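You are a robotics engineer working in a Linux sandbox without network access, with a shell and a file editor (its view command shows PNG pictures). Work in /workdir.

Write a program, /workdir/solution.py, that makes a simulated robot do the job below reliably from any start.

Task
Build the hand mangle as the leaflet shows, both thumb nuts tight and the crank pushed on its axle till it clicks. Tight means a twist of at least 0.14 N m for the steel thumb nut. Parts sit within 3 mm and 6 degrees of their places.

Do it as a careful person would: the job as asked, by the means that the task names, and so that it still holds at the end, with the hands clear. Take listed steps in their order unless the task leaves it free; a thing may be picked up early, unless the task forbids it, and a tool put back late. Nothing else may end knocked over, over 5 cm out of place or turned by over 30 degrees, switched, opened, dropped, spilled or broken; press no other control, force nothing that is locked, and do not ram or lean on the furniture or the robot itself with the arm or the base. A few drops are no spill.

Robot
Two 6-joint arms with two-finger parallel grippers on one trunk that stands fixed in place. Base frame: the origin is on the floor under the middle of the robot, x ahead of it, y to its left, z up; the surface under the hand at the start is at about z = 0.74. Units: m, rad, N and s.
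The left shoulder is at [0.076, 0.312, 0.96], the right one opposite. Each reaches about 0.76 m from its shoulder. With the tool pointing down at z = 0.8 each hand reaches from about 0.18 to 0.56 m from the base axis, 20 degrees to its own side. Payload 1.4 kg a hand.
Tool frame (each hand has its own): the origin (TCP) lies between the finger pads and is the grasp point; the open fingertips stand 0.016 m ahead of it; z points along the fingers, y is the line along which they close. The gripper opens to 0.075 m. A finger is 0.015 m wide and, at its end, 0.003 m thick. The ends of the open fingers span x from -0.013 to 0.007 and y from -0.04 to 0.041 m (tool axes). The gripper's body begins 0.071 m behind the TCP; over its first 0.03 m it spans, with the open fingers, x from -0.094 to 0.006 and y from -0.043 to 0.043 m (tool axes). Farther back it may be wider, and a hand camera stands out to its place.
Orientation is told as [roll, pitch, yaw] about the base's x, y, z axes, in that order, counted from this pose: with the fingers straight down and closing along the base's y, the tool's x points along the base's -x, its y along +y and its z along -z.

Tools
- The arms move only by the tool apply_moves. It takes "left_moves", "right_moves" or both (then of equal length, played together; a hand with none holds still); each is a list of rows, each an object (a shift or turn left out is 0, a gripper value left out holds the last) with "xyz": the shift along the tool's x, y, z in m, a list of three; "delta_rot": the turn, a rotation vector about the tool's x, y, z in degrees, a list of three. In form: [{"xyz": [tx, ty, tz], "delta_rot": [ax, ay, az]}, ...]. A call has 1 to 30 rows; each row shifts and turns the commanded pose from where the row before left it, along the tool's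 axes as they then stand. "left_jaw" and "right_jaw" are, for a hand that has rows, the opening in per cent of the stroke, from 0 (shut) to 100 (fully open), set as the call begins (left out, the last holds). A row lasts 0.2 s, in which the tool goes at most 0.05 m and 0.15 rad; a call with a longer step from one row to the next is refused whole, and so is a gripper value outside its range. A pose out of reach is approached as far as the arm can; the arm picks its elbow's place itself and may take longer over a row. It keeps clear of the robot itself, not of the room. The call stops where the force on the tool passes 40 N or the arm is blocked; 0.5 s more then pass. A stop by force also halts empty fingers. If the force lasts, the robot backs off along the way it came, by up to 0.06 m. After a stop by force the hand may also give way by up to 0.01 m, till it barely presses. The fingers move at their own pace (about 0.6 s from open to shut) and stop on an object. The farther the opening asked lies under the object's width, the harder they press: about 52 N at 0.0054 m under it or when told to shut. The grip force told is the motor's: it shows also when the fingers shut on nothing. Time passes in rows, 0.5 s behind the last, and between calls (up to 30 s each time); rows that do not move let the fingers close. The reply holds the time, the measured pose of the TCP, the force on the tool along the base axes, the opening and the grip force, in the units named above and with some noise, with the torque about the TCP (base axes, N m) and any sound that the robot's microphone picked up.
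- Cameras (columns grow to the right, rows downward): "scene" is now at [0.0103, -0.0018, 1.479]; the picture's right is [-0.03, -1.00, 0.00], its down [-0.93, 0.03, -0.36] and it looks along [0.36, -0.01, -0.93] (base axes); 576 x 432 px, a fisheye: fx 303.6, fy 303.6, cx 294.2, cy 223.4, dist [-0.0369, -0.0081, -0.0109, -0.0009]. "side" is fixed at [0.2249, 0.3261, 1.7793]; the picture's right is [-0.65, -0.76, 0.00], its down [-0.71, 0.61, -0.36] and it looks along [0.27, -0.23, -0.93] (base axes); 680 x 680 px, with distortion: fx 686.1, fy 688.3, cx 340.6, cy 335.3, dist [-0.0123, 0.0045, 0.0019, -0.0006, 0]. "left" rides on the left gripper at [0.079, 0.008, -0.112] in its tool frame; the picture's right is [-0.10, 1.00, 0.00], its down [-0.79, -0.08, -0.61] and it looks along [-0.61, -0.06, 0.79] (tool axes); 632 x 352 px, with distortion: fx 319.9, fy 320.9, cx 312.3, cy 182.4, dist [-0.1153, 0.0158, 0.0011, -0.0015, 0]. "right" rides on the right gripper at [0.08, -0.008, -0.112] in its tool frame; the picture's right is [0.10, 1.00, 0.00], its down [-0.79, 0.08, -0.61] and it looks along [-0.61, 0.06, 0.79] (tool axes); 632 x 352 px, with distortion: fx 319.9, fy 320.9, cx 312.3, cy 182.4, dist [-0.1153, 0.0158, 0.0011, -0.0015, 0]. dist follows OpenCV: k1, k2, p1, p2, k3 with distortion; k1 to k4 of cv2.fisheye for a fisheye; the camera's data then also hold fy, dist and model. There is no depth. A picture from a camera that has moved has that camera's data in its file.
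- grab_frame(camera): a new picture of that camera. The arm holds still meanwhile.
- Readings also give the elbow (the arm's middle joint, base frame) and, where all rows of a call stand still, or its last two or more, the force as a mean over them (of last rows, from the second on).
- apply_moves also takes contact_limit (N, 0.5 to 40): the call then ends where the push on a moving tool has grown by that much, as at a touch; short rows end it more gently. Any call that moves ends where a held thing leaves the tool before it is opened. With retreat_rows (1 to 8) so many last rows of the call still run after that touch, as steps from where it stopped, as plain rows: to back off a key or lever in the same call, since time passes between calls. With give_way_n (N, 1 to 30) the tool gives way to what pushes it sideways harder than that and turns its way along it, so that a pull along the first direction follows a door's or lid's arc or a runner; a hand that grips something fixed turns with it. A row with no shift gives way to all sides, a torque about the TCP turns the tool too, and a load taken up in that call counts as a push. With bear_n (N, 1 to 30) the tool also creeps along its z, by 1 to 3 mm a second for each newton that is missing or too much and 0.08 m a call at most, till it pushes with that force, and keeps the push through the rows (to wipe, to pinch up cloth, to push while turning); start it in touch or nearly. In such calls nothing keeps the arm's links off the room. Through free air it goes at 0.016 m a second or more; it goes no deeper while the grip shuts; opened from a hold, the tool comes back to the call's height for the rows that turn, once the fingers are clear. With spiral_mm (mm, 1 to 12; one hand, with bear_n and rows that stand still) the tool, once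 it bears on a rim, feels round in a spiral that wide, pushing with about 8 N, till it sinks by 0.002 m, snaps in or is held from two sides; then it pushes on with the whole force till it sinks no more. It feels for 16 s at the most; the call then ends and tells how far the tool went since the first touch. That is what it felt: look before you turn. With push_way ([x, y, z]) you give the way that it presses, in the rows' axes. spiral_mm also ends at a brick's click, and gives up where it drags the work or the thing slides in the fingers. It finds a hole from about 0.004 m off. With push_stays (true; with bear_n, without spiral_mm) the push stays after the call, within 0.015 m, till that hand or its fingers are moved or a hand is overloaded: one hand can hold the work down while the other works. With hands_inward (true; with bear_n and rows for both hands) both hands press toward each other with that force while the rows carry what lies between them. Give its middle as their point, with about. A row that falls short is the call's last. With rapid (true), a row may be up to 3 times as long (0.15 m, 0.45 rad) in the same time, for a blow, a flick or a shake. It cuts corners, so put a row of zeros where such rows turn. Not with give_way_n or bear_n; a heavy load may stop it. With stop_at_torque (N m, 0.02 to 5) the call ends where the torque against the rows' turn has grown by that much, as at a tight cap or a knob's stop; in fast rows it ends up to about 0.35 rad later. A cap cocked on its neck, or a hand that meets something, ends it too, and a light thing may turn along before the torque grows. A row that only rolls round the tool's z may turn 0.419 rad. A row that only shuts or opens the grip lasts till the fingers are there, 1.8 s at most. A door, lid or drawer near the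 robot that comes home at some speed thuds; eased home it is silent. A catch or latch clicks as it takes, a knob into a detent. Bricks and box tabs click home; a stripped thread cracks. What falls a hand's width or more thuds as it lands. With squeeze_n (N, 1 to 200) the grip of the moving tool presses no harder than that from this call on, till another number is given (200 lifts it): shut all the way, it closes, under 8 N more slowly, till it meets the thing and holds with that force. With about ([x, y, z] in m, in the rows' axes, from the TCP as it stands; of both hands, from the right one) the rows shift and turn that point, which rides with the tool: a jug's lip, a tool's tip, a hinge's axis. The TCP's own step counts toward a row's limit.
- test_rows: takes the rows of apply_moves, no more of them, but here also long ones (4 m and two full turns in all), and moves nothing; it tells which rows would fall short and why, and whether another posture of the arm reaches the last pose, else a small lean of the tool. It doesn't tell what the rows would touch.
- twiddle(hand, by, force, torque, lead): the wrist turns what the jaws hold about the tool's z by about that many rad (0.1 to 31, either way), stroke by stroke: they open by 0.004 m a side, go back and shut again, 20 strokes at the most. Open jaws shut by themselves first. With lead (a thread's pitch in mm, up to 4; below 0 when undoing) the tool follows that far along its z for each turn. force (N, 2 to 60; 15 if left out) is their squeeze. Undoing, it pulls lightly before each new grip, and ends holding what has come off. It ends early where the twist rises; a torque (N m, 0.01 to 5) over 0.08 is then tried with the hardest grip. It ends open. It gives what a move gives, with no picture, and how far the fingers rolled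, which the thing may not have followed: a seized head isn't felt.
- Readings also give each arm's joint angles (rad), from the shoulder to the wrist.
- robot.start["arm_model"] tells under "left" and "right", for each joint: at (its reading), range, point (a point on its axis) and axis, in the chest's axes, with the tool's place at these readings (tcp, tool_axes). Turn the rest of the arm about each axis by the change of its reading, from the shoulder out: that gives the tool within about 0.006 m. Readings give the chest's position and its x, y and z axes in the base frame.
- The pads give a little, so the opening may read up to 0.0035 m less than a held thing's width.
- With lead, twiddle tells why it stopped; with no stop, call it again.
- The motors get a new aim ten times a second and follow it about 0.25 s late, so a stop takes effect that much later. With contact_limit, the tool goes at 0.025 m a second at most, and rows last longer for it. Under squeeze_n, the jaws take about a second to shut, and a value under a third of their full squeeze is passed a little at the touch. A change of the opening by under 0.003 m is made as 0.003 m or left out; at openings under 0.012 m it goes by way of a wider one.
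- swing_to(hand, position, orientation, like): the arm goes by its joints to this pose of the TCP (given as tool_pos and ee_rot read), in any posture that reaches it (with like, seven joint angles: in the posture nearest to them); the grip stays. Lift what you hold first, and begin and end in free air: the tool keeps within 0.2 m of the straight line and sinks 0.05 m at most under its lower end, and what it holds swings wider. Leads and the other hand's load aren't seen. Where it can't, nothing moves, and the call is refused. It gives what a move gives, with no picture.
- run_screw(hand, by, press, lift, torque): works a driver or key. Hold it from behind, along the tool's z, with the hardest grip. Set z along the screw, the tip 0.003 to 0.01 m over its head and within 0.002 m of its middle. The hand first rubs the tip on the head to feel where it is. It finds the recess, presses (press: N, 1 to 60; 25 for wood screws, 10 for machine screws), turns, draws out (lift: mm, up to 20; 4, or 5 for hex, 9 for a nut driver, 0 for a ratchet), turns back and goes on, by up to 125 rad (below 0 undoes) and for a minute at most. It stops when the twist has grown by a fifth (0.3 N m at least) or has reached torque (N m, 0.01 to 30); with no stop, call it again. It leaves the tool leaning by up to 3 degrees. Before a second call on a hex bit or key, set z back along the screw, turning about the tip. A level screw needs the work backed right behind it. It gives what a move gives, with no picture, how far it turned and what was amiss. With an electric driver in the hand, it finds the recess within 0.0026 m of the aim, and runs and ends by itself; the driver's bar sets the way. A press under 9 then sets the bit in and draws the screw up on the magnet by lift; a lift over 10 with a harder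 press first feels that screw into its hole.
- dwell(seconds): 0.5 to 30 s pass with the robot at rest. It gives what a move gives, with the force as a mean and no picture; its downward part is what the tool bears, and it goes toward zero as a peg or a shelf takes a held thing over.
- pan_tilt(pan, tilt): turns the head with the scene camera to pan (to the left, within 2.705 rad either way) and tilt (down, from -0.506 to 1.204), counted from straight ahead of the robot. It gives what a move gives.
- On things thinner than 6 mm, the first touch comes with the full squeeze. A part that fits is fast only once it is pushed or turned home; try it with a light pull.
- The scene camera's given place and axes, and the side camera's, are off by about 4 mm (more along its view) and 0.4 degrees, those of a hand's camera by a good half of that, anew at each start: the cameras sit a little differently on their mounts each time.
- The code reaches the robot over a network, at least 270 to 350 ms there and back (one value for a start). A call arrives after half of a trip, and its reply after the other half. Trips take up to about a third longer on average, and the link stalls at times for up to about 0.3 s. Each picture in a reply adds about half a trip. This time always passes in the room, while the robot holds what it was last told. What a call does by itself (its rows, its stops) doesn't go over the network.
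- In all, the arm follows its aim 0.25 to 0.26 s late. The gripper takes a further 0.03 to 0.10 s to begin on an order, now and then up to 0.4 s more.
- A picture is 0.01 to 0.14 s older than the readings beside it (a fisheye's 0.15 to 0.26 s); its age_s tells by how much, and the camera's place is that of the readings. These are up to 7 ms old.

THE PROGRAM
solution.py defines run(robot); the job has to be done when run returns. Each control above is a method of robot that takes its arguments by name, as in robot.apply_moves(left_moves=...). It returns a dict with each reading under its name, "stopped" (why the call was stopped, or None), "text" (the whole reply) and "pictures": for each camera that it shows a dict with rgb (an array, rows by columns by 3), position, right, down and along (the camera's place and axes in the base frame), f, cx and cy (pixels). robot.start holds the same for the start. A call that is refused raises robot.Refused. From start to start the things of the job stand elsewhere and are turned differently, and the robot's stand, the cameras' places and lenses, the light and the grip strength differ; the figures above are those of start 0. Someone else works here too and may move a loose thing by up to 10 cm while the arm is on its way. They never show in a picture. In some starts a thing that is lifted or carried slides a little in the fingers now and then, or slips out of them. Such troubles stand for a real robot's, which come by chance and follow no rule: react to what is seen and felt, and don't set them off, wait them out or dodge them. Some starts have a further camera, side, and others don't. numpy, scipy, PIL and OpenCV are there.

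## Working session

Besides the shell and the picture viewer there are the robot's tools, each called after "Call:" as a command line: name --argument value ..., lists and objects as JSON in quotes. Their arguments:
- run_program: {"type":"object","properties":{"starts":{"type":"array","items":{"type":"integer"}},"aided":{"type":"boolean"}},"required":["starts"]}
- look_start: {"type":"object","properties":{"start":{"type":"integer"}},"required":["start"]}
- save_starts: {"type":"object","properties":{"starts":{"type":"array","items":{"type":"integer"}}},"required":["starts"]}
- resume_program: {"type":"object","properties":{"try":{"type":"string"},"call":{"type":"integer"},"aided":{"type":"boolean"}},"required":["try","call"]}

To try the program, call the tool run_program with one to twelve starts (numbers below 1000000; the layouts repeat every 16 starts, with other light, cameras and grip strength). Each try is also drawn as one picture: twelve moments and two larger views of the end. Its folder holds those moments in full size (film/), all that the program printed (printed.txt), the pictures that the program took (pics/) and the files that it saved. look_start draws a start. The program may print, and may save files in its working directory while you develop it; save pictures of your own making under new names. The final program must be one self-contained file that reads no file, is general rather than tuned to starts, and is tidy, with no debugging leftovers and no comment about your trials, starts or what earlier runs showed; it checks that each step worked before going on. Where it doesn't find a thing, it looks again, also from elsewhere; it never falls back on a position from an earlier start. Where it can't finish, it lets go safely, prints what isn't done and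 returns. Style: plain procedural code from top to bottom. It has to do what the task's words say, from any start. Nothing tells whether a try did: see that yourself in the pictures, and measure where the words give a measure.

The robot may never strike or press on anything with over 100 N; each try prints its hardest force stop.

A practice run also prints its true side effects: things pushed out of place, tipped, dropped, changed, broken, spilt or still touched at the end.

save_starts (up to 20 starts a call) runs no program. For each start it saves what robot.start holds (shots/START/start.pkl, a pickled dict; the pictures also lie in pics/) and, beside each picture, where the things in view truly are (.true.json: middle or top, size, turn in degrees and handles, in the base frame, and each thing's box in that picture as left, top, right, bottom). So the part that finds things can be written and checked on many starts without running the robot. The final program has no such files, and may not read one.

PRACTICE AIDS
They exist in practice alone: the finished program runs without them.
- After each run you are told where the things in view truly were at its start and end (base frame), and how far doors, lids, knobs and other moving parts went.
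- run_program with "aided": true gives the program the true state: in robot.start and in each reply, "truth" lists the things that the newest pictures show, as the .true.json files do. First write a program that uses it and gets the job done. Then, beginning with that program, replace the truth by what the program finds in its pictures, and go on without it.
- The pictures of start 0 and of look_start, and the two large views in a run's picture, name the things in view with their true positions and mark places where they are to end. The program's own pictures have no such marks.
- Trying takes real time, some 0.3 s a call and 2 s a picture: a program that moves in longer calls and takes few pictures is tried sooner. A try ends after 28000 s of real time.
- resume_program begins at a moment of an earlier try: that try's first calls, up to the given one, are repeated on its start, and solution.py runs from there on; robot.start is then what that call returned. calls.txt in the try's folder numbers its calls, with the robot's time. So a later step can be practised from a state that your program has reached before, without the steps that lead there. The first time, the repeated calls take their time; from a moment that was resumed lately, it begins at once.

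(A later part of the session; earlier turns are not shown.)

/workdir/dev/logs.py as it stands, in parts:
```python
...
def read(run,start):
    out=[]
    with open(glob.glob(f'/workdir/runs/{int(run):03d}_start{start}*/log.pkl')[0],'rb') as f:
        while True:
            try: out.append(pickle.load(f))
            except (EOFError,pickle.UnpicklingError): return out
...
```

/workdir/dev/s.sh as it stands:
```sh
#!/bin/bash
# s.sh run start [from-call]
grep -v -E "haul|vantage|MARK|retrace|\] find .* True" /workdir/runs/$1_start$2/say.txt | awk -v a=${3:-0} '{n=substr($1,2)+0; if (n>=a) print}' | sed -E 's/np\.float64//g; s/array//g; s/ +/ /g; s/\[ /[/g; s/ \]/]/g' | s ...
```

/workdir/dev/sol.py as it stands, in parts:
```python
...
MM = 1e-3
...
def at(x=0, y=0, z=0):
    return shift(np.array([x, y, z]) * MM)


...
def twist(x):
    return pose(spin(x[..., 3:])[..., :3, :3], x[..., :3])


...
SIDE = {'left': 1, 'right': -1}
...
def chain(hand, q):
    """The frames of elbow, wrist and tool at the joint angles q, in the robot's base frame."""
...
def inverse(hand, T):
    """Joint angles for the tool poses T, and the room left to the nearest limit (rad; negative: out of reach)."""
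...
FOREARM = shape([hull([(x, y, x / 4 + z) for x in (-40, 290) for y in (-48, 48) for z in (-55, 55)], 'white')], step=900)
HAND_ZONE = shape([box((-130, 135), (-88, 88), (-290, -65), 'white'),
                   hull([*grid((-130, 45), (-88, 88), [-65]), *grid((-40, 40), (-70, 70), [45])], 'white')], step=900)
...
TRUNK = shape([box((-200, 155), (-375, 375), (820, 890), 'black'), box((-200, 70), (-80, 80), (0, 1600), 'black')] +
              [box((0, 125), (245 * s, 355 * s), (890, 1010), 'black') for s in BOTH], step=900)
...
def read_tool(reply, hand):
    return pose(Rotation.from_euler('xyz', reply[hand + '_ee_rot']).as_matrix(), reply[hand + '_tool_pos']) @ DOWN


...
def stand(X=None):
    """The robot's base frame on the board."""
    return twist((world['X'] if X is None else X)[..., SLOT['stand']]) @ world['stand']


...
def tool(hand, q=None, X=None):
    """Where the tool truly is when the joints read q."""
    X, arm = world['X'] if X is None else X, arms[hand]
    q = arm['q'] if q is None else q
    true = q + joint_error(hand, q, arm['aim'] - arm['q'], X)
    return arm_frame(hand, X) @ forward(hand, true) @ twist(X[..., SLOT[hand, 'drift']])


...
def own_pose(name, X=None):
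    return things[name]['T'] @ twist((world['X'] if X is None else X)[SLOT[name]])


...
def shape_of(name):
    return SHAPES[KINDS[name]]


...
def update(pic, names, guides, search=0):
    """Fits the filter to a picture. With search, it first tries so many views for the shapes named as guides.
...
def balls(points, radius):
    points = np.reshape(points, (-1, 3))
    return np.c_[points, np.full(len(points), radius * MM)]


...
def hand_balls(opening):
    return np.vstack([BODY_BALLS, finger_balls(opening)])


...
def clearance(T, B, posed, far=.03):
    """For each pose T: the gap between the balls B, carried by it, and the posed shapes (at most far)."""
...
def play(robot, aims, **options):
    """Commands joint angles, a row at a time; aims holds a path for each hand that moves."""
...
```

```bash
cd /workdir/dev && cat > t_ap.py <<'E'
import sys,logs,numpy as np
np.set_printoptions(precision=0,suppress=True)
run,name=sys.argv[1],sys.argv[2]
for s in sys.argv[3:]:
    last=None;lc=0
    for r in logs.read(run,s):
        if r['kind']=='picture':
            for t in r['reply'].get('truth') or []:
                if t['name']==name:
                    v=np.r_[np.array(t['centre'])*1e3,t['yaw'],t['tilt']]
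                    if last is None or np.abs(v-last).max()>4: print(s,'calls',lc,'->',r['call'],v)
                    last=v;lc=r['call']
E
python3 t_ap.py 015 'feed apron' 7 10; cd ..; dev/s.sh 015 7 | grep -n -i "apron\|DRAG\|HEARD" | cut -c1-170 | head;  dev/s.sh 015 10 | grep -n -i "apron\|DRAG\|HEARD" | cut -c1-170| head -8
```

```text
7 calls 0 -> 4 [ 545. -235.  779.    0.    0.]
7 calls 34 -> 41 [ 438. -121.  810.   89.    1.]
7 calls 41 -> 47 [ 440. -118.  779.   90.    0.]
7 calls 102 -> 125 [ 303. -101.  779.   83.    0.]
7 calls 670 -> 678 [270. -93. 764.  73.  72.]
7 calls 834 -> 866 [ 393. -109.  764.   79.   72.]
10 calls 0 -> 4 [ 545. -235.  779.    0.    0.]
10 calls 72 -> 79 [ 473. -305.  811.    1.    1.]
10 calls 79 -> 85 [ 470. -311.  779.    0.    0.]
10 calls 117 -> 123 [ 467. -294.  764.    6.   72.]
10 calls 224 -> 248 [ 313. -282.  764.   -1.   72.]
10 calls 1255 -> 1284 [ 459. -297.  764.    5.   72.]
10 calls 1291 -> 1314 [ 477. -297.  764.    6.   72.]
1:[31 57s] STAGE apron [0.1 -253.9 27.9] up [0. -0. 1.] ('right', 6.5, ([-104., -138., 0.]), ([0., 0., 1.]), 10, 10)
13:[126 312s] DRAG True 5.689418019424138 [424.9 26.5 751.8 -0. 0. -109.3] [424. 25.1 751.]
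147:[733 1829s] PLAN 14 apron right score -6.11 w 40 drop 0.0 lean 80 50
148:[733 1829s] STAGE apron [-138.8 -134.5 13.4] up [1. -0. 0.3] None
149:[733 1829s] PLAN 14 apron right score -6.11 w 40 drop 0.0 lean 80 50
150:[733 1829s] STAGE apron [-138.8 -134.5 13.4] up [1. -0. 0.3] None
151:[733 1829s] PLAN 14 apron right score -6.11 w 40 drop 0.0 lean 80 50
152:[733 1829s] STAGE apron [-138.8 -134.5 13.4] up [1. -0. 0.3] None
153:[733 1829s] PLAN 14 apron right score -6.11 w 40 drop 0.0 lean 80 50
154:[733 1829s] STAGE apron [-138.8 -134.5 13.4] up [1. -0. 0.3] None
1:[69 211s] STAGE apron [-0.1 -255.2 27.8] up [-0. -0. 1.] ('right', 6.5, ([-72., -330., 0.]), ([0., 0., 1.]), 10, 10)
30:[214 580s] STAGE apron [-77.6 -315.1 13.5] up [1. 0. 0.3] None
31:[249 659s] DRAG True 4.415350586644774 [423.6 27.3 750.4 0. 0. -110.5] [423. 26.1 751.]
202:[1093 2504s] PLAN 14 apron left score -5.27 w 40 drop 0.0 lean 59 36
203:[1093 2504s] STAGE apron [-75. -320.3 14.] up [1. -0. 0.3] None
204:[1093 2504s] PLAN 14 apron left score -5.27 w 40 drop 0.0 lean 59 36
205:[1093 2504s] STAGE apron [-75. -320.3 14.] up [1. -0. 0.3] None
206:[1093 2504s] PLAN 14 apron left score -5.27 w 40 drop 0.0 lean 59 36
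```

```bash
cd /workdir; dev/s.sh 015 10 69 | head -12 | cut -c1-170; dev/s.sh 015 7 660 | head -5 | cut -c1-170; cd dev; cat > t_gap.py <<'E'
"""t_gap.py run start a b thing: how near the moving hand came to a thing, along the logged rows"""
import sys,logs,numpy as np,sol,copy
from sol import *
np.set_printoptions(precision=0,suppress=True,linewidth=200)
run,s,a,b,name=sys.argv[1],sys.argv[2],int(sys.argv[3]),int(sys.argv[4]),sys.argv[5]
prev=None;T0=None
for r in logs.read(run,s):
    if r['kind']=='picture' and r['call']<=a:
        for k,v in r['state'].items(): getattr(sol,k).clear();getattr(sol,k).update(v)
    if r['kind']=='picture' and a<r['call']<=b: print(r['call'],'pic',r['camera'],[(t['centre'],t['tilt']) for t in r['reply'].get('truth') or [] if name[:5] in t['name']])
    if r['kind']=='move':
        if a<r['call']<=b:
            for h in SIDE:
                rows=r['rows'].get(h+'_moves')
                if not rows: continue
                T=read_tool(prev,h);Ts=[]
                for row in rows:
                    for k in range(4): T=T@twist(np.r_[row['xyz'],np.radians(row['delta_rot'])]/4);Ts.append(T)
                q=inverse(h,np.array(Ts))[0];TT=tool(h,q);posed=[(shape_of(name),own_pose(name))]
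                g=clearance(TT,hand_balls(max(prev[h+'_opening'],r['reply'][h+'_opening'])),posed,.1)
                fa=clearance(stand()@chain(h,q)[0],balls(np.array([(x,0,x/4) for x in np.linspace(0,300,8)])*MM,45),posed,.1)
                print(r['call'],h,len(rows),r['options'],'gap %.0f at %d/%d'%(g.min()*1e3,g.argmin(),len(g)),'forearm %.0f'%(fa.min()*1e3),TT[g.argmin(),:3,3]*1e3,'z',TT[g.argmin(),:3,2]*10,'end',TT[-1,:3,3]*1e3)
        prev=r['reply']
E
python3 t_gap.py 015 10 116 124 apron;  python3 t_gap.py 015 7 669 679 apron
```

```text
[69 211s] STAGE apron [-0.1 -255.2 27.8] up [-0. -0. 1.] ('right', 6.5, ([-72., -330., 0.]), ([0., 0., 1.]), 10, 10)
[77 242s] pick True o 39.0
[85 255s] laid [-75.2 -331.5 27.9] true [-75. -331. 28.] yaw 0.0 tilt 0 e [-0.2 -0.5 -0.1]
[85 255s] STAGE upper_bearing_1 [-244.4 116.7 13.9] up [-0. -0. 1.] ('right', 6.5, ([-200., 150., 0.]), ([0., 0., 1.]), 20, 20)
[92 278s] pick True o 25.3
[100 292s] laid [-200.1 150.3 13.9] true [-200. 151. 14.] yaw 0.0 tilt 0 e [-0.1 -0.7 -0.1]
[100 292s] STAGE upper_bearing_2 [-246. -165.5 13.8] up [-0. 0. 1.] ('right', 6.5, ([-104., -170., 0.]), ([0., 0., 1.]), 0, 0)
[106 310s] pick True o 25.3
[114 325s] laid [-104.7 -170.7 13.9] true [-105. -171. 14.] yaw -90.0 tilt 0 e [0.3 0.3 -0.1]
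[114 325s] STAGE nut_1 [-150.9 -349.9 8.6] up [0. 0. 1.] ('right', 5.1, ([-200., -298., 0.]), ([0., 0., 1.]), 30, 30)
[120 345s] pick True o 23.7
[129 365s] laid [-201.1 -298. 8.5] true [-201. -298. 8.] yaw -119.0 tilt 0 e [-0.1 -0. 0.5]
[661 1519s] lined [0.6 -0.6 0.] [0.8 -0.7 16.2] 1.1 [0.7, 0.41] true [-17.7 -99.5 173.] yaw -64.0 tilt 0 e [1. 1.8 0.8]
[662 1522s] sink -1.2 [0.2 -0.1 6.8] 0.2
[663 1524s] wind -1 roll -1.79 [1.3 -1.5 14.5]
[665 1527s] wind 1 roll -1.09 [0.7 -1.8 14.]
[670 1532s] RELEASE nut_2 True 1.3 true [-18.8 -98.6 164.] yaw -1.0 tilt 0 e [0.6 1.5 -0.1]
117 pic right [([0.47, -0.311, 0.779], 0)]
118 right 12 {} gap 4 at 7/48 forearm 68 [-149. -372.   53.] z [ 4.  4. -9.] end [-146. -357.   24.]
119 right 6 {'right_jaw': 0.0, 'squeeze_n': 200} gap 15 at 0/24 forearm 65 [-154. -354.   21.] z [ 3.  4. -9.] end [-154. -354.   21.]
120 right 10 {} gap -3 at 15/40 forearm 70 [-147. -357.   62.] z [ 4.  4. -9.] end [-148. -357.   98.]
121 right 30 {} gap 18 at 0/120 forearm 100 [-149. -354.   90.] z [ 3.  4. -9.] end [-222. -308.   67.]
122 right 6 {} gap 23 at 19/24 forearm 100 [-193. -289.   56.] z [ 0. -5. -9.] end [-193. -289.   56.]
123 pic right [([0.467, -0.294, 0.764], 72)]
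124 right 11 {} gap 25 at 1/44 forearm 100 [-202. -293.   53.] z [-0. -5. -9.] end [-209. -295.   30.]
670 pic left [([0.303, -0.102, 0.779], 0)]
671 right 30 {} gap 100 at 0/120 forearm 100 [ 14. -96. 175.] z [ -0.  -0. -10.] end [ -83. -558.  225.]
673 right 2 {} gap 100 at 0/8 forearm 100 [ -58. -563.  226.] z [ 3. -1. -9.] end [ -58. -563.  226.]
674 right 2 {'right_jaw': 50.4} gap 100 at 0/8 forearm 100 [ -58. -563.  226.] z [ 3. -1. -9.] end [ -58. -563.  226.]
675 right 6 {} gap 100 at 0/24 forearm 100 [ -59. -564.  230.] z [ 3. -1. -9.] end [ -71. -559.  268.]
676 left 24 {} gap 100 at 0/96 forearm 100 [ 62.  36. 239.] z [ 2. -8. -6.] end [ 18.  98. 223.]
677 left 11 {'left_jaw': 50.66666666666667} gap 100 at 0/44 forearm 100 [ 19.  97. 223.] z [  0.  -0. -10.] end [ 14.  98. 212.]
678 pic left [([0.27, -0.093, 0.764], 72)]
679 left 12 {} gap 100 at 0/48 forearm 100 [ 17.  98. 205.] z [ -0.  -0. -10.] end [ 17.  96. 179.]
```

```bash
cd /workdir; dev/s.sh 015 7 670 | head -8 | cut -c1-200; cd dev; python3 - <<'E'
import logs,numpy as np,sol
from sol import *
np.set_printoptions(precision=2,suppress=True,linewidth=200)
prev=None
for r in logs.read('015',7):
    if r['kind']=='move':
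        if 666<=r['call']<=675:
            R=r['reply'];print(r['call'],r['name'],r['time'],R['stopped'],[inverse(h,read_tool(R,h))[0] for h in SIDE],'aim',r['aims']['right'])
            if r['call']==671:
                print(R['text'][:300])
                T=read_tool(prev,'right')
                for i,row in enumerate(r['rows']['right_moves']):
                    T=T@twist(np.r_[row['xyz'],np.radians(row['delta_rot'])])
                    if i%3==0: print(inverse('right',T)[0],T[:3,3], clearance(T,hand_balls(.04),[(TRUNK,at())],.2), clearance(T,hand_balls(.04),[(HAND_ZONE,read_tool(prev,'left')),(FOREARM,chain('left',inverse('left',read_tool(prev,'left'))[0])[0])],.2))
        prev=r['reply']
E
```

```text
[670 1532s] RELEASE nut_2 True 1.3 true [-18.8 -98.6 164.] yaw -1.0 tilt 0 e [0.6 1.5 -0.1]
[671 1541s] Stopped in tighten off course
[675 1547s] freed
[681 1636s] twiddle ['fingers rolled: 19.024', 'strokes: 7'] [0.4569, 0.1131, 0.9068] [0.0, 0.0, -0.04]
[685 1640s] TIGHTEN nut_1 False true [10.5 111.5 161.] yaw 122.0 tilt 0 e [5.8 -17.5 -4.2] true [-190. -10. 15.] yaw -101.0 tilt 0 est-true [-1.9 0.6 -0.2]
[694 1668s] twiddle ['fingers rolled: 0.0', 'strokes: 0', 'stopped: the jaws are shut, and hold nothing'] [0.3952, -0.0775, 0.9271] [0.0, 0.01, -0.01]
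[694 1668s] STOPPED twiddle the jaws are shut, and hold nothing
[698 1673s] TIGHTEN nut_2 True true [10.5 111.5 161.] yaw 122.0 tilt 0 e [-28.7 -209. 2.7] true [-190. -10. 15.] yaw -101.0 tilt 0 est-true [-1.9 0.9 -0.2]
666 apply_moves 1529.8 None [array([ 0.33,  0.46,  1.38,  0.71,  0.76, -0.86]), array([ 0.66,  0.58,  1.27,  1.41,  1.54, -2.02])] aim [ 0.68  0.61  1.24  1.3   1.57 -1.09]
667 apply_moves 1531.1 None [array([ 0.33,  0.46,  1.38,  0.71,  0.76, -0.86]), array([ 0.63,  0.58,  1.28,  1.32,  1.57, -2.05])] aim [ 0.68  0.61  1.24  1.3   1.57 -1.09]
668 apply_moves 1532.1 None [array([ 0.33,  0.46,  1.38,  0.71,  0.76, -0.86]), array([ 0.64,  0.58,  1.28,  1.31,  1.57, -2.05])] aim [ 0.64  0.61  1.16  1.44  1.58 -2.03]
671 apply_moves 1540.9 None [array([ 0.33,  0.46,  1.38,  0.71,  0.76, -0.86]), array([-0.75,  0.13,  1.7 ,  1.02,  1.52, -0.15])] aim [-0.76  0.09  1.6   1.15  1.52 -0.13]
time: 1540.9
left_tool_pos: [0.4855, 0.0498, 0.9942]
left_ee_rot: [0.042, -0.96, -1.47]
left_contact_force: [-1.7, 0.2, 0.2]
left_torque: [0.04, -0.01, 0.04]
left_opening: 0.0
left_gripper_force: 38.9
left_joint angles: [0.332, 0.464, 0.0, 1.382, 0.709, 0.759, -0.859]
left_elbow: [0.1899, 0.2551, 1.
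[ 0.64  0.51  1.39  1.23  1.57 -2.03] [ 0.42 -0.08  0.93] 0.16408049620687962 0.0016604638113755787
[ 0.5   0.43  1.44  1.24  1.54 -1.86] [ 0.43 -0.14  0.94] 0.178113307133317 0.02992054349286758
[ 0.34  0.39  1.48  1.21  1.53 -1.65] [ 0.44 -0.2   0.95] 0.2 0.08562677889388348
[ 0.19  0.35  1.51  1.19  1.52 -1.44] [ 0.44 -0.26  0.96] 0.2 0.12868541784709375
[ 0.03  0.31  1.54  1.16  1.51 -1.23] [ 0.43 -0.32  0.96] 0.2 0.2
[-0.13  0.27  1.58  1.13  1.51 -1.02] [ 0.41 -0.37  0.96] 0.1620528169721365 0.2
[-0.28  0.23  1.61  1.1   1.5  -0.81] [ 0.39 -0.42  0.97] 0.1459077950567007 0.2
[-0.44  0.19  1.65  1.08  1.49 -0.6 ] [ 0.36 -0.45  0.97] 0.1063880380243063 0.2
[-0.59  0.15  1.68  1.05  1.49 -0.39] [ 0.34 -0.49  0.97] 0.0845794626325369 0.2
[-0.75  0.1   1.72  1.02  1.48 -0.17] [ 0.31 -0.52  0.98] 0.08017399393022062 0.2
672 dwell 1542.3 None [array([ 0.33,  0.46,  1.39,  0.71,  0.76, -0.86]), array([-0.75,  0.13,  1.7 ,  1.02,  1.52, -0.15])] aim [-0.75  0.13  1.7   1.03  1.52 -0.15]
673 apply_moves 1543.5 None [array([ 0.33,  0.46,  1.38,  0.71,  0.76, -0.86]), array([-0.75,  0.12,  1.7 ,  1.02,  1.52, -0.15])] aim [-0.75  0.13  1.7   1.03  1.52 -0.15]
674 apply_moves 1545.0 None [array([ 0.33,  0.46,  1.38,  0.71,  0.76, -0.86]), array([-0.75,  0.13,  1.7 ,  1.02,  1.52, -0.14])] aim [-0.75  0.13  1.7   1.03  1.52 -0.15]
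675 apply_moves 1547.0 None [array([ 0.33,  0.46,  1.38,  0.71,  0.76, -0.86]), array([-0.77,  0.07,  1.62,  1.15,  1.51, -0.14])] aim [-0.77  0.08  1.6   1.16  1.51 -0.16]
```

```bash
cd /workdir/dev; python3 - <<'E'
import logs,numpy as np,sol
from sol import *
np.set_printoptions(precision=2,suppress=True,linewidth=200)
prev=None
for r in logs.read('015',7):
    if r['kind']=='move':
        if 662<=r['call']<=669:
            R=r['reply'];rows=r['rows'].get('right_moves',[]);print(r['call'],len(rows),r['time'],inverse('right',read_tool(R,'right'))[0],'aim',r['aims']['right'],'sum',np.sum([x['delta_rot'] for x in rows],0),np.sum([x['xyz'] for x in rows],0), np.array(R['right_joint angles']),[l for l in R['text'].split('\n') if not l.startswith(('left','right','chest','head','time'))])
        prev=r['reply']
E
```

```text
662 5 1522.1 [ 0.7   0.55  1.34  1.28  1.57 -1.5 ] aim [ 0.71  0.57  1.35  1.27  1.58 -1.48] sum [0. 0. 0.] [-0.   -0.    0.01] [ 0.7   0.55  0.    1.34  1.28  1.57 -1.5 ] []
663 4 1523.8 [ 0.69  0.49  1.43  1.24  1.57 -1.79] aim [ 0.68  0.48  1.45  1.24  1.57 -1.87] sum [  0.73  -0.81 -20.85] [ 0.01  0.   -0.01] [ 0.69  0.49  0.    1.43  1.24  1.57 -1.79] []
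664 30 1526.4 [ 0.69  0.61  1.24  1.3   1.57 -1.1 ] aim [0.48 0.59 1.28 1.3  1.58 1.39] sum [  0.36  -0.41 198.62] [-0.01 -0.   -0.  ] [ 0.69  0.61  0.    1.24  1.3   1.57 -1.1 ] []
665 5 1527.4 [ 0.69  0.61  1.24  1.3   1.57 -1.09] aim [0.5  0.49 1.44 1.25 1.58 1.99] sum [ 0.51  0.15 33.22] [ 0.01 -0.    0.  ] [ 0.69  0.61  0.    1.24  1.3   1.57 -1.09] []
666 24 1529.8 [ 0.66  0.58  1.27  1.41  1.54 -2.02] aim [ 0.68  0.61  1.24  1.3   1.57 -1.09] sum [  -0.46   -0.79 -186.94] [-0.01 -0.09 -0.  ] [ 0.66  0.58  0.    1.27  1.41  1.54 -2.02] []
667 2 1531.1 [ 0.63  0.58  1.28  1.32  1.57 -2.05] aim [ 0.68  0.61  1.24  1.3   1.57 -1.09] sum [0. 0. 0.] [0. 0. 0.] [ 0.63  0.58  0.    1.28  1.31  1.57 -2.05] []
668 11 1532.1 [ 0.64  0.58  1.28  1.31  1.57 -2.05] aim [ 0.64  0.61  1.16  1.44  1.58 -2.03] sum [ -2.77   0.36 -51.56] [ 0.02 -0.03 -0.02] [ 0.64  0.58  0.    1.28  1.31  1.57 -2.05] []
```

```bash
cd /workdir/dev; python3 - <<'E'
import logs,numpy as np,sol
from sol import *
np.set_printoptions(precision=2,suppress=True,linewidth=200)
for s in (7,1,4,6,0):
  t=0
  for r in logs.read('015',s):
    if r['kind']=='move':
        R=r['reply'];n=max([len(v) for v in r['rows'].values()] or [0])
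        if s==7 and r['call']==664: print(R.keys());print(R['text'])
        if n and (r['time']-t<n*.2+.5) : print(s,r['call'],n,round(r['time']-t,1),R['stopped'] and R['stopped'][:30],end='; ')
        t=r['time']
E
```

```text
7 531 11 1.8 None; 7 631 10 2.0 None; dict_keys(['stopped', 'text', 'time', 'left_tool_pos', 'left_ee_rot', 'left_contact_force', 'left_torque', 'left_opening', 'left_gripper_force', 'left_joint angles', 'left_elbow', 'right_tool_pos', 'right_ee_rot', 'right_contact_force', 'right_torque', 'right_opening', 'right_gripper_force', 'right_joint angles', 'right_elbow', 'right hand out of reach, approached as far as the arm can', "right joints allow a turn about the tool's z of", 'chest position', 'chest axes', 'head pan, tilt', 'truth', 'pictures'])
time: 1526.4
left_tool_pos: [0.4851, 0.0501, 0.9941]
left_ee_rot: [0.04, -0.958, -1.468]
left_contact_force: [-1.4, -0.2, -0.9]
left_torque: [0.01, -0.01, 0.04]
left_opening: 0.0
left_gripper_force: 38.6
left_joint angles: [0.332, 0.463, 0.0, 1.386, 0.709, 0.759, -0.859]
left_elbow: [0.1899, 0.2551, 1.1959]
right_tool_pos: [0.3946, -0.0771, 0.927]
right_ee_rot: [0.008, 0.005, 1.784]
right_contact_force: [-0.8, 0.8, 4.0]
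right_torque: [-0.21, 0.34, 0.08]
right_opening: 0.0238
right_gripper_force: 53.7
right_joint angles: [0.686, 0.607, 0.0, 1.244, 1.302, 1.571, -1.098]
right_elbow: [0.1919, -0.1918, 1.1769]
right hand out of reach, approached as far as the arm can: row 9 (row 9: the arm would meet the other arm; short by 0.0 m and 0.122 rad)
right joints allow a turn about the tool's z of: [0.0, -0.873]
chest position: [-0.0001, 0.0002, 0.96]
chest axes: [[1.0, 0.0, 0.0], [0.0, 1.0, -0.0001], [0.0, 0.0001, 1.0]]
head pan, tilt: [-0.002, 1.101]
7 664 30 2.6 None; 7 665 5 1.0 None; 7 666 24 2.4 None; 7 668 11 1.0 None; 7 812 5 1.4 stopped in row 3 (right hand):; 1 1118 27 5.8 None; 1 1138 27 5.8 None; 1 1159 27 5.8 None; 1 1181 27 5.8 None; 4 907 27 5.9 None; 4 948 28 6.1 None; 6 50 10 1.1 None; 6 54 15 1.0 None; 6 68 8 2.1 None; 6 160 10 1.3 None; 6 162 14 2.3 None; 6 166 15 1.1 None; 6 186 9 2.3 None; 6 911 9 2.2 None; 6 946 30 3.7 None; 6 947 30 4.2 None; 
```

```bash
cd /workdir/dev; python3 - <<'E'
import logs,numpy as np,sol,re
from sol import *
from collections import Counter
np.set_printoptions(precision=2,suppress=True,linewidth=200)
K=Counter()
for s in range(11):
  t=0;out=[]
  for r in logs.read('015',s):
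    if r['kind']=='move':
        R=r['reply'];n=max([len(v) for v in r['rows'].values()] or [0])
        for k in R:
            if not re.match(r'(left|right)_|stopped|text|time|chest|head|truth|pictures',k): K[k]+=1
            if 'out of reach' in k: out.append(f"{r['call']}{k[0]}/{n}:"+re.sub(r'row \d+ \(|the arm would meet |short by |\)','',R[k])[:60])
  print(s,len(out),out[:7])
print(K)
E
```

```text
0 0 []
1 5 ["751l/12:row 11: the robot's body; 0.003 m and 0.0 rad", '1118r/27:row 24: the other arm; 0.01 m and 0.017 rad', '1138r/27:row 24: the other arm; 0.011 m and 0.017 rad', '1159r/27:row 24: the other arm; 0.011 m and 0.017 rad', '1181r/27:row 24: the other arm; 0.01 m and 0.017 rad']
2 0 []
3 0 []
4 3 ['907r/27:row 24: the other arm; 0.018 m and 0.017 rad', '928r/28:row 25: the other arm; 0.018 m and 0.017 rad', '948r/28:row 25: the other arm; 0.014 m and 0.017 rad']
5 0 []
6 22 ["49r/12:row 11: the robot's body; 0.014 m and 0.017 rad", "50r/10:row 1: the robot's body; 0.003 m and 0.0 rad", "54r/15:row 1: the robot's body; 0.017 m and 0.035 rad", "56r/8:row 6: the robot's body; 0.023 m and 0.0 rad", "62r/8:row 6: the robot's body; 0.022 m and 0.0 rad", "68r/8:row 6: the robot's body; 0.023 m and 0.0 rad", "74r/8:row 6: the robot's body; 0.024 m and 0.0 rad"]
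7 6 ["531r/11:row 5: the robot's body; 0.003 m and 0.0 rad", "631r/10:row 6: the robot's body; 0.003 m and 0.0 rad", '664r/30:row 9: the other arm; 0.0 m and 0.122 rad', '665r/5:row 1: the other arm; 0.001 m and 0.122 rad', '666r/24:row 8: joint 6 at its end (1 is at the shoulder; 0.005 m and', '668r/11:row 1: joint 6 at its end (1 is at the shoulder; 0.006 m and']
8 0 []
9 1 ["76r/24:row 14: the robot's body; 0.01 m and 0.052 rad"]
10 21 ["133l/10:row 8: the robot's body; 0.003 m and 0.0 rad", "136l/13:row 1: the robot's body; 0.03 m and 0.035 rad", "137l/13:row 1: the robot's body; 0.038 m and 0.035 rad", "979r/12:row 1: the robot's body; 0.005 m and 0.017 rad", "983r/11:row 1: the robot's body; 0.01 m and 0.017 rad", "986r/10:row 1: the robot's body; 0.004 m and 0.017 rad", "988r/13:row 2: the robot's body; 0.006 m and 0.017 rad"]
Counter({"left joints allow a turn about the tool's z of": 3957, "right joints allow a turn about the tool's z of": 2961, 'stops so far': 369, 'right hand out of reach, approached as far as the arm can': 39, 'left hand out of reach, approached as far as the arm can': 19, 'fingers rolled': 15, 'strokes': 15, 'heard': 6})
```

```bash
cd /workdir; ls runs/015_start7 | head; for s in 7 10; do awk '/MARK home/{f=1} f' runs/015_start$s/say.txt | grep -v "vantage\|retrace" | sed -E 's/np\.float64//g; s/ +/ /g; s/\[ /[/g' | cut -c1-170 | awk 'NR<3 || /STOP|DRAG|MARK/ || NR%4==0' | head -16; done; for s in 0 1 2 3 4 5; do grep "DRAG" runs/015_start$s/say.txt | tail -1 | cut -c1-120; done
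```

```text
calls.txt
film
film.png
log.pkl
pics
printed.txt
say.txt
solution.py
[822 2030s] MARK home 99 real 3376 cpu 156 MB 242
[837 2070s] haul [5.5 6.2] [0.2 -1. -0.1] [-0.2 1. -0. ] [428.7 24.7 -112.1] [12, 3]
[839 2074s] haul [6.4 8.6] [0.2 -1.2 -0.1] [-0.2 1.2 0.2] [433.3 24.1 -116.2] [11, 3]
[843 2082s] haul [4.9 8.4] [0.2 -0.9 1.1] [-0.2 0.9 1.3] [493.9 22.7 -76.2] [10, 0]
[847 2090s] haul [4.6 9.2] [0.1 -0.8 1.8] [-0.1 0.8 2.7] [539.4 23.2 -16.6] [9, 3]
[851 2098s] haul [4.4 12.4] [0.2 -1.2 2.1] [-0.2 1.2 4.1] [541.7 22.8 -11.3] [10, 2]
[853 2102s] STOPPED apply_moves stopped in row 5 (right hand): the arm was blocked; the commanded pose is now the measured one
[860 2113s] freed
[860 2113s] MARK home 99 real 3605 cpu 158 MB 242
[878 2156s] haul [5.1 7.7] [0.1 -0.8 0. ] [-0.1 0.8 1.2] [540.1 22.9 -11.5] [10, 3]
[882 2163s] haul [5.1 10.9] [0.1 -0.6 0.1] [-0.1 0.6 1.9] [540.8 23.6 -10.6] [10, 2]
[885 2169s] STOPPED apply_moves stopped in row 5 (right hand): the arm was blocked; the commanded pose is now the measured one
[885 2169s] Stopped in play_together stopped in row 5 (right hand): the arm was blocked; the commanded pose is now the measured one
[896 2189s] MARK end real 3786 cpu 159 MB 242
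[1245 2950s] MARK home 99 real 4206 cpu 297 MB 336
[1259 2992s] haul [5.6 6.1] [-0. 0. -0.] [0. -0. 0.9] [426.8 25.8 -110.6] [11, 3]
[1261 2996s] haul [6.9 8.7] [0.1 -0.4 0.2] [-0.1 0.4 1.4] [428.2 25.4 -110.8] [11, 3]
[1265 3004s] haul [5.6 8.2] [-0. 0.2 0.9] [0. -0.2 2.2] [490.3 22.5 -67.9] [9, 1]
[1269 3012s] haul [5.7 8.3] [0.1 -0.3 1.5] [-0.1 0.3 3.7] [540.3 21.8 -2.9] [10, 1]
[1271 3016s] STOPPED apply_moves stopped in row 5 (right hand): the arm was blocked; the commanded pose is now the measured one
[1278 3028s] freed
[1278 3028s] MARK home 99 real 4451 cpu 297 MB 336
[1297 3075s] haul [5.7 6.9] [0.1 -0.5 1.7] [-0.1 0.5 1.4] [540.1 20.9 -6. ] [11, 2]
[1301 3083s] haul [6.6 9. ] [0. -0.1 1.1] [-0. 0.1 2.8] [540.5 21.3 -4.3] [11, 1]
[1305 3090s] haul [6.7 10. ] [0.1 -0.5 1.1] [-0.1 0.5 2.7] [550.7 22.1 3.7] [9, 1]
[1315 3104s] DRAG True 6.739492569217415 [551.4 23.1 750.9 -0. -0. 6.8] [423. 26.1 751. ]
[1318 3114s] MARK end real 4702 cpu 299 MB 336
[425 1143s] DRAG True 8.44750449381826 [ 427.5   30.9  750.3   -0.     0.  -101.2] [425.   30.1 751. ]
[116 288s] DRAG True 6.851555401254386 [ 424.8   25.8  751.    -0.     0.  -117.3] [427.8  23.8 751. ]
[1180 2603s] DRAG True 5.408519556848534 [544.1 -30.8 750.1   0.    0.    1.9] [425.   29.1 751. ]
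[1053 2542s] DRAG True 4.899612593837886 [537.5  23.5 751.1  -0.    0.   -2.7] [431.   24.1 751. ]
```

```bash
cd /workdir && diff -rq src /tmp/src_015; cat dev/sub.py; cat dev/t_h.py
```

```text
def sub(path, old, new):
    path='/workdir/'+path
    s=open(path).read(); assert s.count(old)==1,(path,old,s.count(old)); open(path,'w').write(s.replace(old,new))
def cut(path, first, upto, new):
    """replace from the text first up to (not including) the text upto"""
    path='/workdir/'+path
    s=open(path).read(); assert s.count(first)==1,(path,first,s.count(first)); a=s.index(first); b=s.index(upto,a+1) if upto else len(s); open(path,'w').write(s[:a]+new+s[b:])
"""feasibility for a board pose: jig parts, seats, handles"""
import sys,time;sys.path.insert(0,'/workdir/dev')
from sol import *
import sol,mock,pickle
np.set_printoptions(precision=2,suppress=True,linewidth=200)
def setup(start):
    begin(pickle.load(open(f'/workdir/shots/{start}/start.pkl','rb')));mock.lay_out(sol,start);world['home']=stand()
if __name__=='__main__':
  for x,y,yaw in eval(sys.argv[1]):
    W=inv(at(x,y,751)@turn(EZ,yaw*DEG));setup(0);later=stand()@inv(W)
    hs=[handle_plan(h,later,[n for n in loose() if not in_jig(n)])['score'] for h in SIDE]
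    world['stand']=W;out=[];t=time.time()
    for k,L in dict(lower_bearing=[(-110,100,40),(-120,-60,-70)],upper_bearing=[(-150,200,10),(-120,30,80)],buffer=[(-100,150,0),(-150,-330,0)],nut=[(-70,-180,0),(-200,-300,0)]).items():
        for i,(a,b,c) in enumerate(L): put(f'{k}_{i+1}',at(a,b)@turn(EZ,c*DEG),spread(1,1))
    for step,(kind,seat) in enumerate(SEATS):
        name=[n for n in KINDS if KINDS[n]==kind and n not in built_in()][0]
        s='%s '%kind[:1+6*('_' in kind)]+'/'.join('%.1f'%max(seat_table(h,name,step)[0].max(),-.1) for h in SIDE)
        if name in JIG_PLACES or name in('crank','pan','apron'):
            p=direct_plan(name,step);s+='(%s %.2f)'%(p['hand'][0],max(p['score'],-1))
        put(name,seat,spread(1,1),seat=seat);out.append(s.replace('-0.1','-'))
    print(x,y,yaw,'handles',np.array(hs),' '.join(out),flush=True)
```

```bash
cd /workdir; grep -h "does not sit" runs/015_start*/say.txt | sed -E 's/ +/ /g; s/\[ /[/g' | cut -c1-170; grep -h "RELEASE" runs/015_start*/say.txt | sed -E 's/ +/ /g; s/\[ /[/g' | awk '{print $4,$5,$6}' | sed 's/_[12]//' | sort | awk '{a[$1]=a[$1]" "($2=="True"?$3:"F")} END{for(k in a) print k,a[k]}'; dev/s.sh 015 10 860 | head -22 | cut -c1-150
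```

```text
[864 1801s] does not sit buffer_2 3.6 [3.7 96.6 128.7] true [3.5 96.4 129. ] yaw -76.0 tilt 12 est-true [0.2 0.2 -0.3]
[953 1998s] does not sit buffer_2 9.2 [-6.2 95.2 124.8] true [-5.5 95.3 124. ] yaw -76.0 tilt 0 est-true [-0.8 -0.1 0.8]
[1042 2202s] does not sit bar 3.3 [-0.5 0.8 141.3] true [0.2 0.3 141. ] yaw -98.0 tilt 1 est-true [-0.7 0.5 0.3]
[1076 2279s] does not sit bar 3.3 [-0.1 -0.5 141.3] true [0.3 -0.7 141. ] yaw -99.0 tilt 1 est-true [-0.4 0.2 0.3]
[291 764s] does not sit pan 12.3 [3.2 -3.8 34.8] true [1.8 2.1 36. ] yaw 84.0 tilt 5 est-true [1.4 -5.9 -1.2]
[910 2120s] does not sit buffer_1 0.4 [-0.6 97.3 126.9] true [-86.2 74.3 9. ] yaw 50.0 tilt 98 est-true [85.6 23. 117.9]
[1138 2626s] does not sit crank 1.7 [22.6 -157.1 79.7] true [-5.6 -223.9 21. ] yaw 130.0 tilt 94 est-true [28.2 66.8 58.7]
[1235 2921s] does not sit crank 1.3 [14.3 -154.3 73. ] true [-62.6 -207.8 12. ] yaw 36.0 tilt 90 est-true [77. 53.5 61. ]
[894 2164s] does not sit crank 1.2 [-10.9 -152.3 126.4] true [46.1 -161.1 12. ] yaw 43.0 tilt 90 est-true [-57. 8.9 114.4]
[169 409s] does not sit pan 6.5 [1.5 3.4 33.4] true [2. 0.1 34. ] yaw 83.0 tilt 5 est-true [-0.5 3.2 -0.6]
[256 628s] does not sit pan 7.6 [-1.6 -3.6 32.9] true [-3.7 -3.5 34. ] yaw -97.0 tilt 5 est-true [2. -0.2 -1.1]
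pan  F F F 0.8 0.9 1.0 1.4 1.6 2.0 2.1
apron  0.6 0.9
upper_roller  1.5 1.7 1.7 2.1 2.5
upper_bearing  0.4 0.6 0.6 0.6 0.6 0.8 0.9 1.1 1.1 1.3
lower_bearing  0.4 0.6 0.6 0.7 0.7 0.8 0.9 1.0 1.0 1.1 1.2 1.2 1.3
nut  0.9 1.1 1.1 1.2 1.2 1.3 1.4
buffer  F F F 0.1 0.7 0.9 0.9 1.4 1.4 1.9 2.6 3.1
lower_roller  0.8 1.0 1.1 1.1 1.5 1.6
frame  0.5 0.5 0.6 0.7 0.7 0.8 0.8 0.8 0.8 0.9 1.0 1.1 1.1 1.1
crank  F F F 1.0 2.2 2.5
bar  F F 1.1 1.4 2.6 3.1
[861 2008s] RELEASE upper_bearing_2 True 0.8 true [-0.8 -97.7 114.] yaw -96.0 tilt 3 e [0. 0.5 0.3]
[861 2008s] PLAN 9 buffer_1 left score 1.22 w 20 drop 0.0 lean 0 0
[868 2032s] pick True o 16.0
[881 2060s] lined [0.9 0.4 14.3] 1.0 [0.43, 0.75] true [0.9 96.5 141.] yaw 131.0 tilt 1 e [-0.4 1.3 0.3]
[883 2065s] sink 7.3 [-2.7 1.6 6.4] 3.3
[898 2097s] lined [-0.6 -0.3 0.] [-1.7 -0.3 12.1] 1.8 [0.41, 0.4] true [-6.1 95.8 147.] yaw 132.0 tilt 5 e [4. 1.3 -7.9]
[900 2103s] sink 0.4 [0.6 -0.5 0.4] 0.8
[910 2120s] does not sit buffer_1 0.4 [-0.6 97.3 126.9] true [-86.2 74.3 9.] yaw 50.0 tilt 98 e [85.6 23. 117.9]
[910 2120s] RELEASE buffer_1 False False true [-86.2 74.3 9.] yaw 50.0 tilt 98 e [85.6 23. 117.9]
[910 2120s] PLAN 9 buffer_1 left score 1.25 w 20 drop 0.0 lean 0 0
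[914 2137s] come_to failed buffer_1 False
[914 2137s] pick False o 33.9
[921 2154s] PLAN 9 buffer_1 right score 0.93 w 20 drop 0.0 lean 10 70
[931 2189s] pick True o 15.0
[943 2218s] lined [-0.4 -0.1 13.3] 0.5 [0.38, 0.69] true [0.9 96.5 140.] yaw -134.0 tilt 173 e [-1.6 0.7 0.3]
[945 2224s] sink 0.6 [0.5 0.6 0.6] 0.8
[950 2229s] RELEASE buffer_1 True 0.7 true [-0.1 96.4 127.] yaw -134.0 tilt 175 e [-0.6 -0.1 0.5]
[950 2229s] PLAN 10 buffer_2 right score 1.20 w 20 drop 0.0 lean 0 0
[957 2253s] pick True o 15.0
[966 2273s] lined [0.4 -0.2 14.3] 0.5 [0.41, 0.93] true [-0.8 -97.7 141.] yaw 46.0 tilt 180 e [0.7 0.1 0.3]
[969 2281s] sink -1.5 [-1.3 -0.6 -1.5] 1.5
[974 2286s] RELEASE buffer_2 True 1.4 true [-1.7 -98.8 127.] yaw 46.0 tilt 180 e [0.5 0.7 -0.1]
```

```bash
cd /workdir; for s in 2 3; do awk '/PLAN 15/{f=1} /MARK home/{f=0} f' runs/015_start$s/say.txt | grep -v "vantage\|retrace\|MARK" | sed -E 's/np\.float64//g; s/ +/ /g; s/\[ /[/g' | cut -c1-150 | head -22; echo; done
```

```text
(no output)
```

```bash
cd /workdir; grep -l "PRESS" runs/015_start*/say.txt; for f in $(grep -l "PRESS" runs/015_start*/say.txt | head -2); do awk '/PLAN 15/{f=1} /MARK home/{f=0} f' $f | grep -v "vantage\|retrace\|MARK" | sed -E 's/np\.float64//g; s/ +/ /g; s/\[ /[/g' | cut -c1-140 | awk '/PRESS/{n++} n<1' | tail -24; echo; done
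```

```text
runs/015_start4/say.txt
runs/015_start5/say.txt
runs/015_start7/say.txt
[1105 2446s] push [-13.9 106.6 81.4 1.5 12.6 -0.8] [-3.8 -146. 95.4 -4. -21.9 2.5]
[1106 2448s] push [-13.6 106.1 83.6 2.7 13.9 -1.4] [-4. -145. 95.9 -5.1 -23.9 2.6]
[1107 2450s] push [-13.1 105.4 84.4 3.3 16.7 -1.1] [-4.8 -143.8 96.9 -5.5 -28.1 2.9]
[1108 2452s] HEARD snap
[1108 2452s] push [-14.6 104.6 82.2 2.8 18.6 0.4] [-6.6 -139.6 97.5 -6. -33.1 4.5]
[1109 2454s] push [-12.6 104.1 82.6 4.2 22.3 -1.8] [-6.1 -138.1 97.6 -5.4 -34.1 2.8]
[1110 2456s] STOPPED apply_moves stopped in row 5 (right hand): the force on the tool passed its limit at 41 N (the readings are from after 
[1110 2456s] Stopped in play_together stopped in row 5 (right hand): the force on the tool passed its limit at 41 N (the readings are from a
[1117 2467s] freed
[1123 2479s] poke left [0.6 11. -0.8] [1.7 -9.2 -3.4]
[1128 2492s] poke right [-0.1 -8.9 -0.1] [3.4 9.2 -1.7]
[1129 2495s] push [-14. 108.5 81.4 2.2 2.7 -1.5] [-1.7 -149.3 95.7 -0.2 -0.2 2. ]
[1130 2497s] push [-16. 107.9 82.3 2.6 4.7 -0.7] [-3.3 -144.6 95.9 -1.1 -2. 1.8]
[1131 2499s] push [-14.5 108.1 82.5 -0.7 2.9 1.1] [-3.1 -143. 96. -1.3 -6.1 -1.2]
[1132 2501s] push [-12.6 108.1 83. -1.1 4.6 0.7] [-3.1 -142.4 95.8 -2.7 -9.4 0. ]
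[1133 2502s] push [-13. 108.3 82. 2.4 5.4 -0.8] [-3.4 -141.3 96.3 -2.6 -13.2 0.7]
[1134 2504s] push [-13.6 107.8 81.7 -1.1 5.4 1.3] [-3.6 -140.8 96.2 -4.1 -18.2 1.5]
[1135 2506s] push [-16.3 107.3 79.2 1.1 9.9 1.4] [-3.8 -140.1 96. -4.6 -20.1 -0.2]
[1136 2508s] push [-10.8 106.9 85.4 1.1 11.1 -1.3] [-4.2 -139.6 96.2 -3.7 -22.1 -1.7]
[1137 2510s] push [-11.9 106.1 83.8 1.6 13.8 1.1] [-4.3 -139. 96.7 -4.8 -26.2 1.4]
[1138 2512s] push [-12.5 105.5 83. 2.4 17. -0.9] [-4.5 -138.5 96.7 -5.8 -31.1 2.4]
[1139 2514s] push [-12.6 104.7 84.2 0.5 17.8 0.3] [-4.5 -138.2 96.8 -6.3 -32. 4.5]
[1140 2516s] push [-16.6 104.1 83.5 2.9 25.6 -0.9] [-4.7 -137.9 96.9 -5.5 -35.9 2.8]
[1141 2518s] push [-13.3 103.4 84.6 1.8 25. 0.7] [-4.9 -137.2 97.1 -5.1 -38.7 0.8]

[902 2187s] STAGE crank [46.6 -159.8 11.9] up [1. 0. 0.] ('right', 5.6, array([-121., -176., 72.]), array([0., 0., 1.]), 50, 40)
[910 2212s] pick True o 21.6
[918 2228s] laid [-137.7 -203.4 42. ] true [-139.5 -203.8 42. ] yaw 1.0 tilt 90 est-true [1.8 0.4 -0. ]
[918 2228s] PLAN 15 crank left score 1.16 w 24 drop 0.008 lean 10 31
[927 2260s] pick True o 23.3
[952 2319s] lined [0. 0. 0.] [-1.4 -27.5 0.8] 1.6 [0.9, 0.74] true [13.2 -173.7 74. ] yaw -6.0 tilt 90 est-true [1.5 0.4 0.7]
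[954 2324s] sink -2.8 [0.2 -5.2 -0.5] 0.5
[959 2330s] RELEASE crank True 1.0 true [1.1 -153.8 67. ] yaw 19.0 tilt 93 est-true [0.8 1.4 0.2]
[968 2358s] poke left [-2.1 9.4 1.1] [0. -9.4 -3.4]
[973 2371s] poke right [0.7 -8.7 0.6] [3.4 9.2 -1.7]
[974 2373s] push [-21. 106.2 81.9 2.2 2.8 -1.9] [0.2 -146.1 96.1 0.1 -1.8 -0.4]
[975 2375s] push [-19.6 106.4 82.2 -0.4 2.6 -0.9] [-0.1 -145.8 96.1 0.5 -2.7 -1.6]
[976 2377s] push [-19.8 106.5 82.4 -0.2 2.2 0.1] [-0.5 -145. 96.6 -0.5 -5.2 -2.4]
[977 2379s] push [-19.7 106.7 82.3 -2.1 2.4 0. ] [-0.6 -144. 96.6 -1.4 -8. -1.5]
[978 2381s] push [-19.6 106.9 82.4 -0.6 4.6 0.2] [-0.8 -143.3 96.6 -0.9 -11. -1.4]
[979 2383s] push [-19.5 106.6 82.2 0.9 5.9 0.5] [-1. -142.8 96.8 -1.3 -14. -1.6]
[980 2385s] HEARD snap
[980 2385s] push [-20.2 106.1 80.5 0.7 10. 0.4] [-1.3 -140.9 97.2 -1.7 -17.3 -2.5]
[981 2387s] push [-23.8 105.5 83.1 -0.5 11.8 1.5] [-1.3 -140.1 97.4 -3.8 -22.3 0.4]
[982 2389s] push [-21.3 105. 81.2 1.3 13.9 0.3] [-1.7 -139.6 97.6 -4. -24.1 0.8]
[983 2390s] push [-21. 104.6 81.1 2.5 18.1 -1.7] [-1.8 -139.1 97.6 -4.3 -27.9 2. ]
[984 2392s] push [-20.5 104.2 82.2 3. 21.1 -0.5] [-2. -138.6 97.9 -4.6 -30.3 1.8]
[985 2394s] push [-22. 103.4 81.6 2.9 23.8 -1.4] [-2.1 -138.1 98. -5.2 -33.4 1.1]
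[986 2396s] push [-21.7 103.1 83.8 0.5 26. -0.1] [-2.3 -137.5 97.8 -5.1 -35.5 1.6]
```

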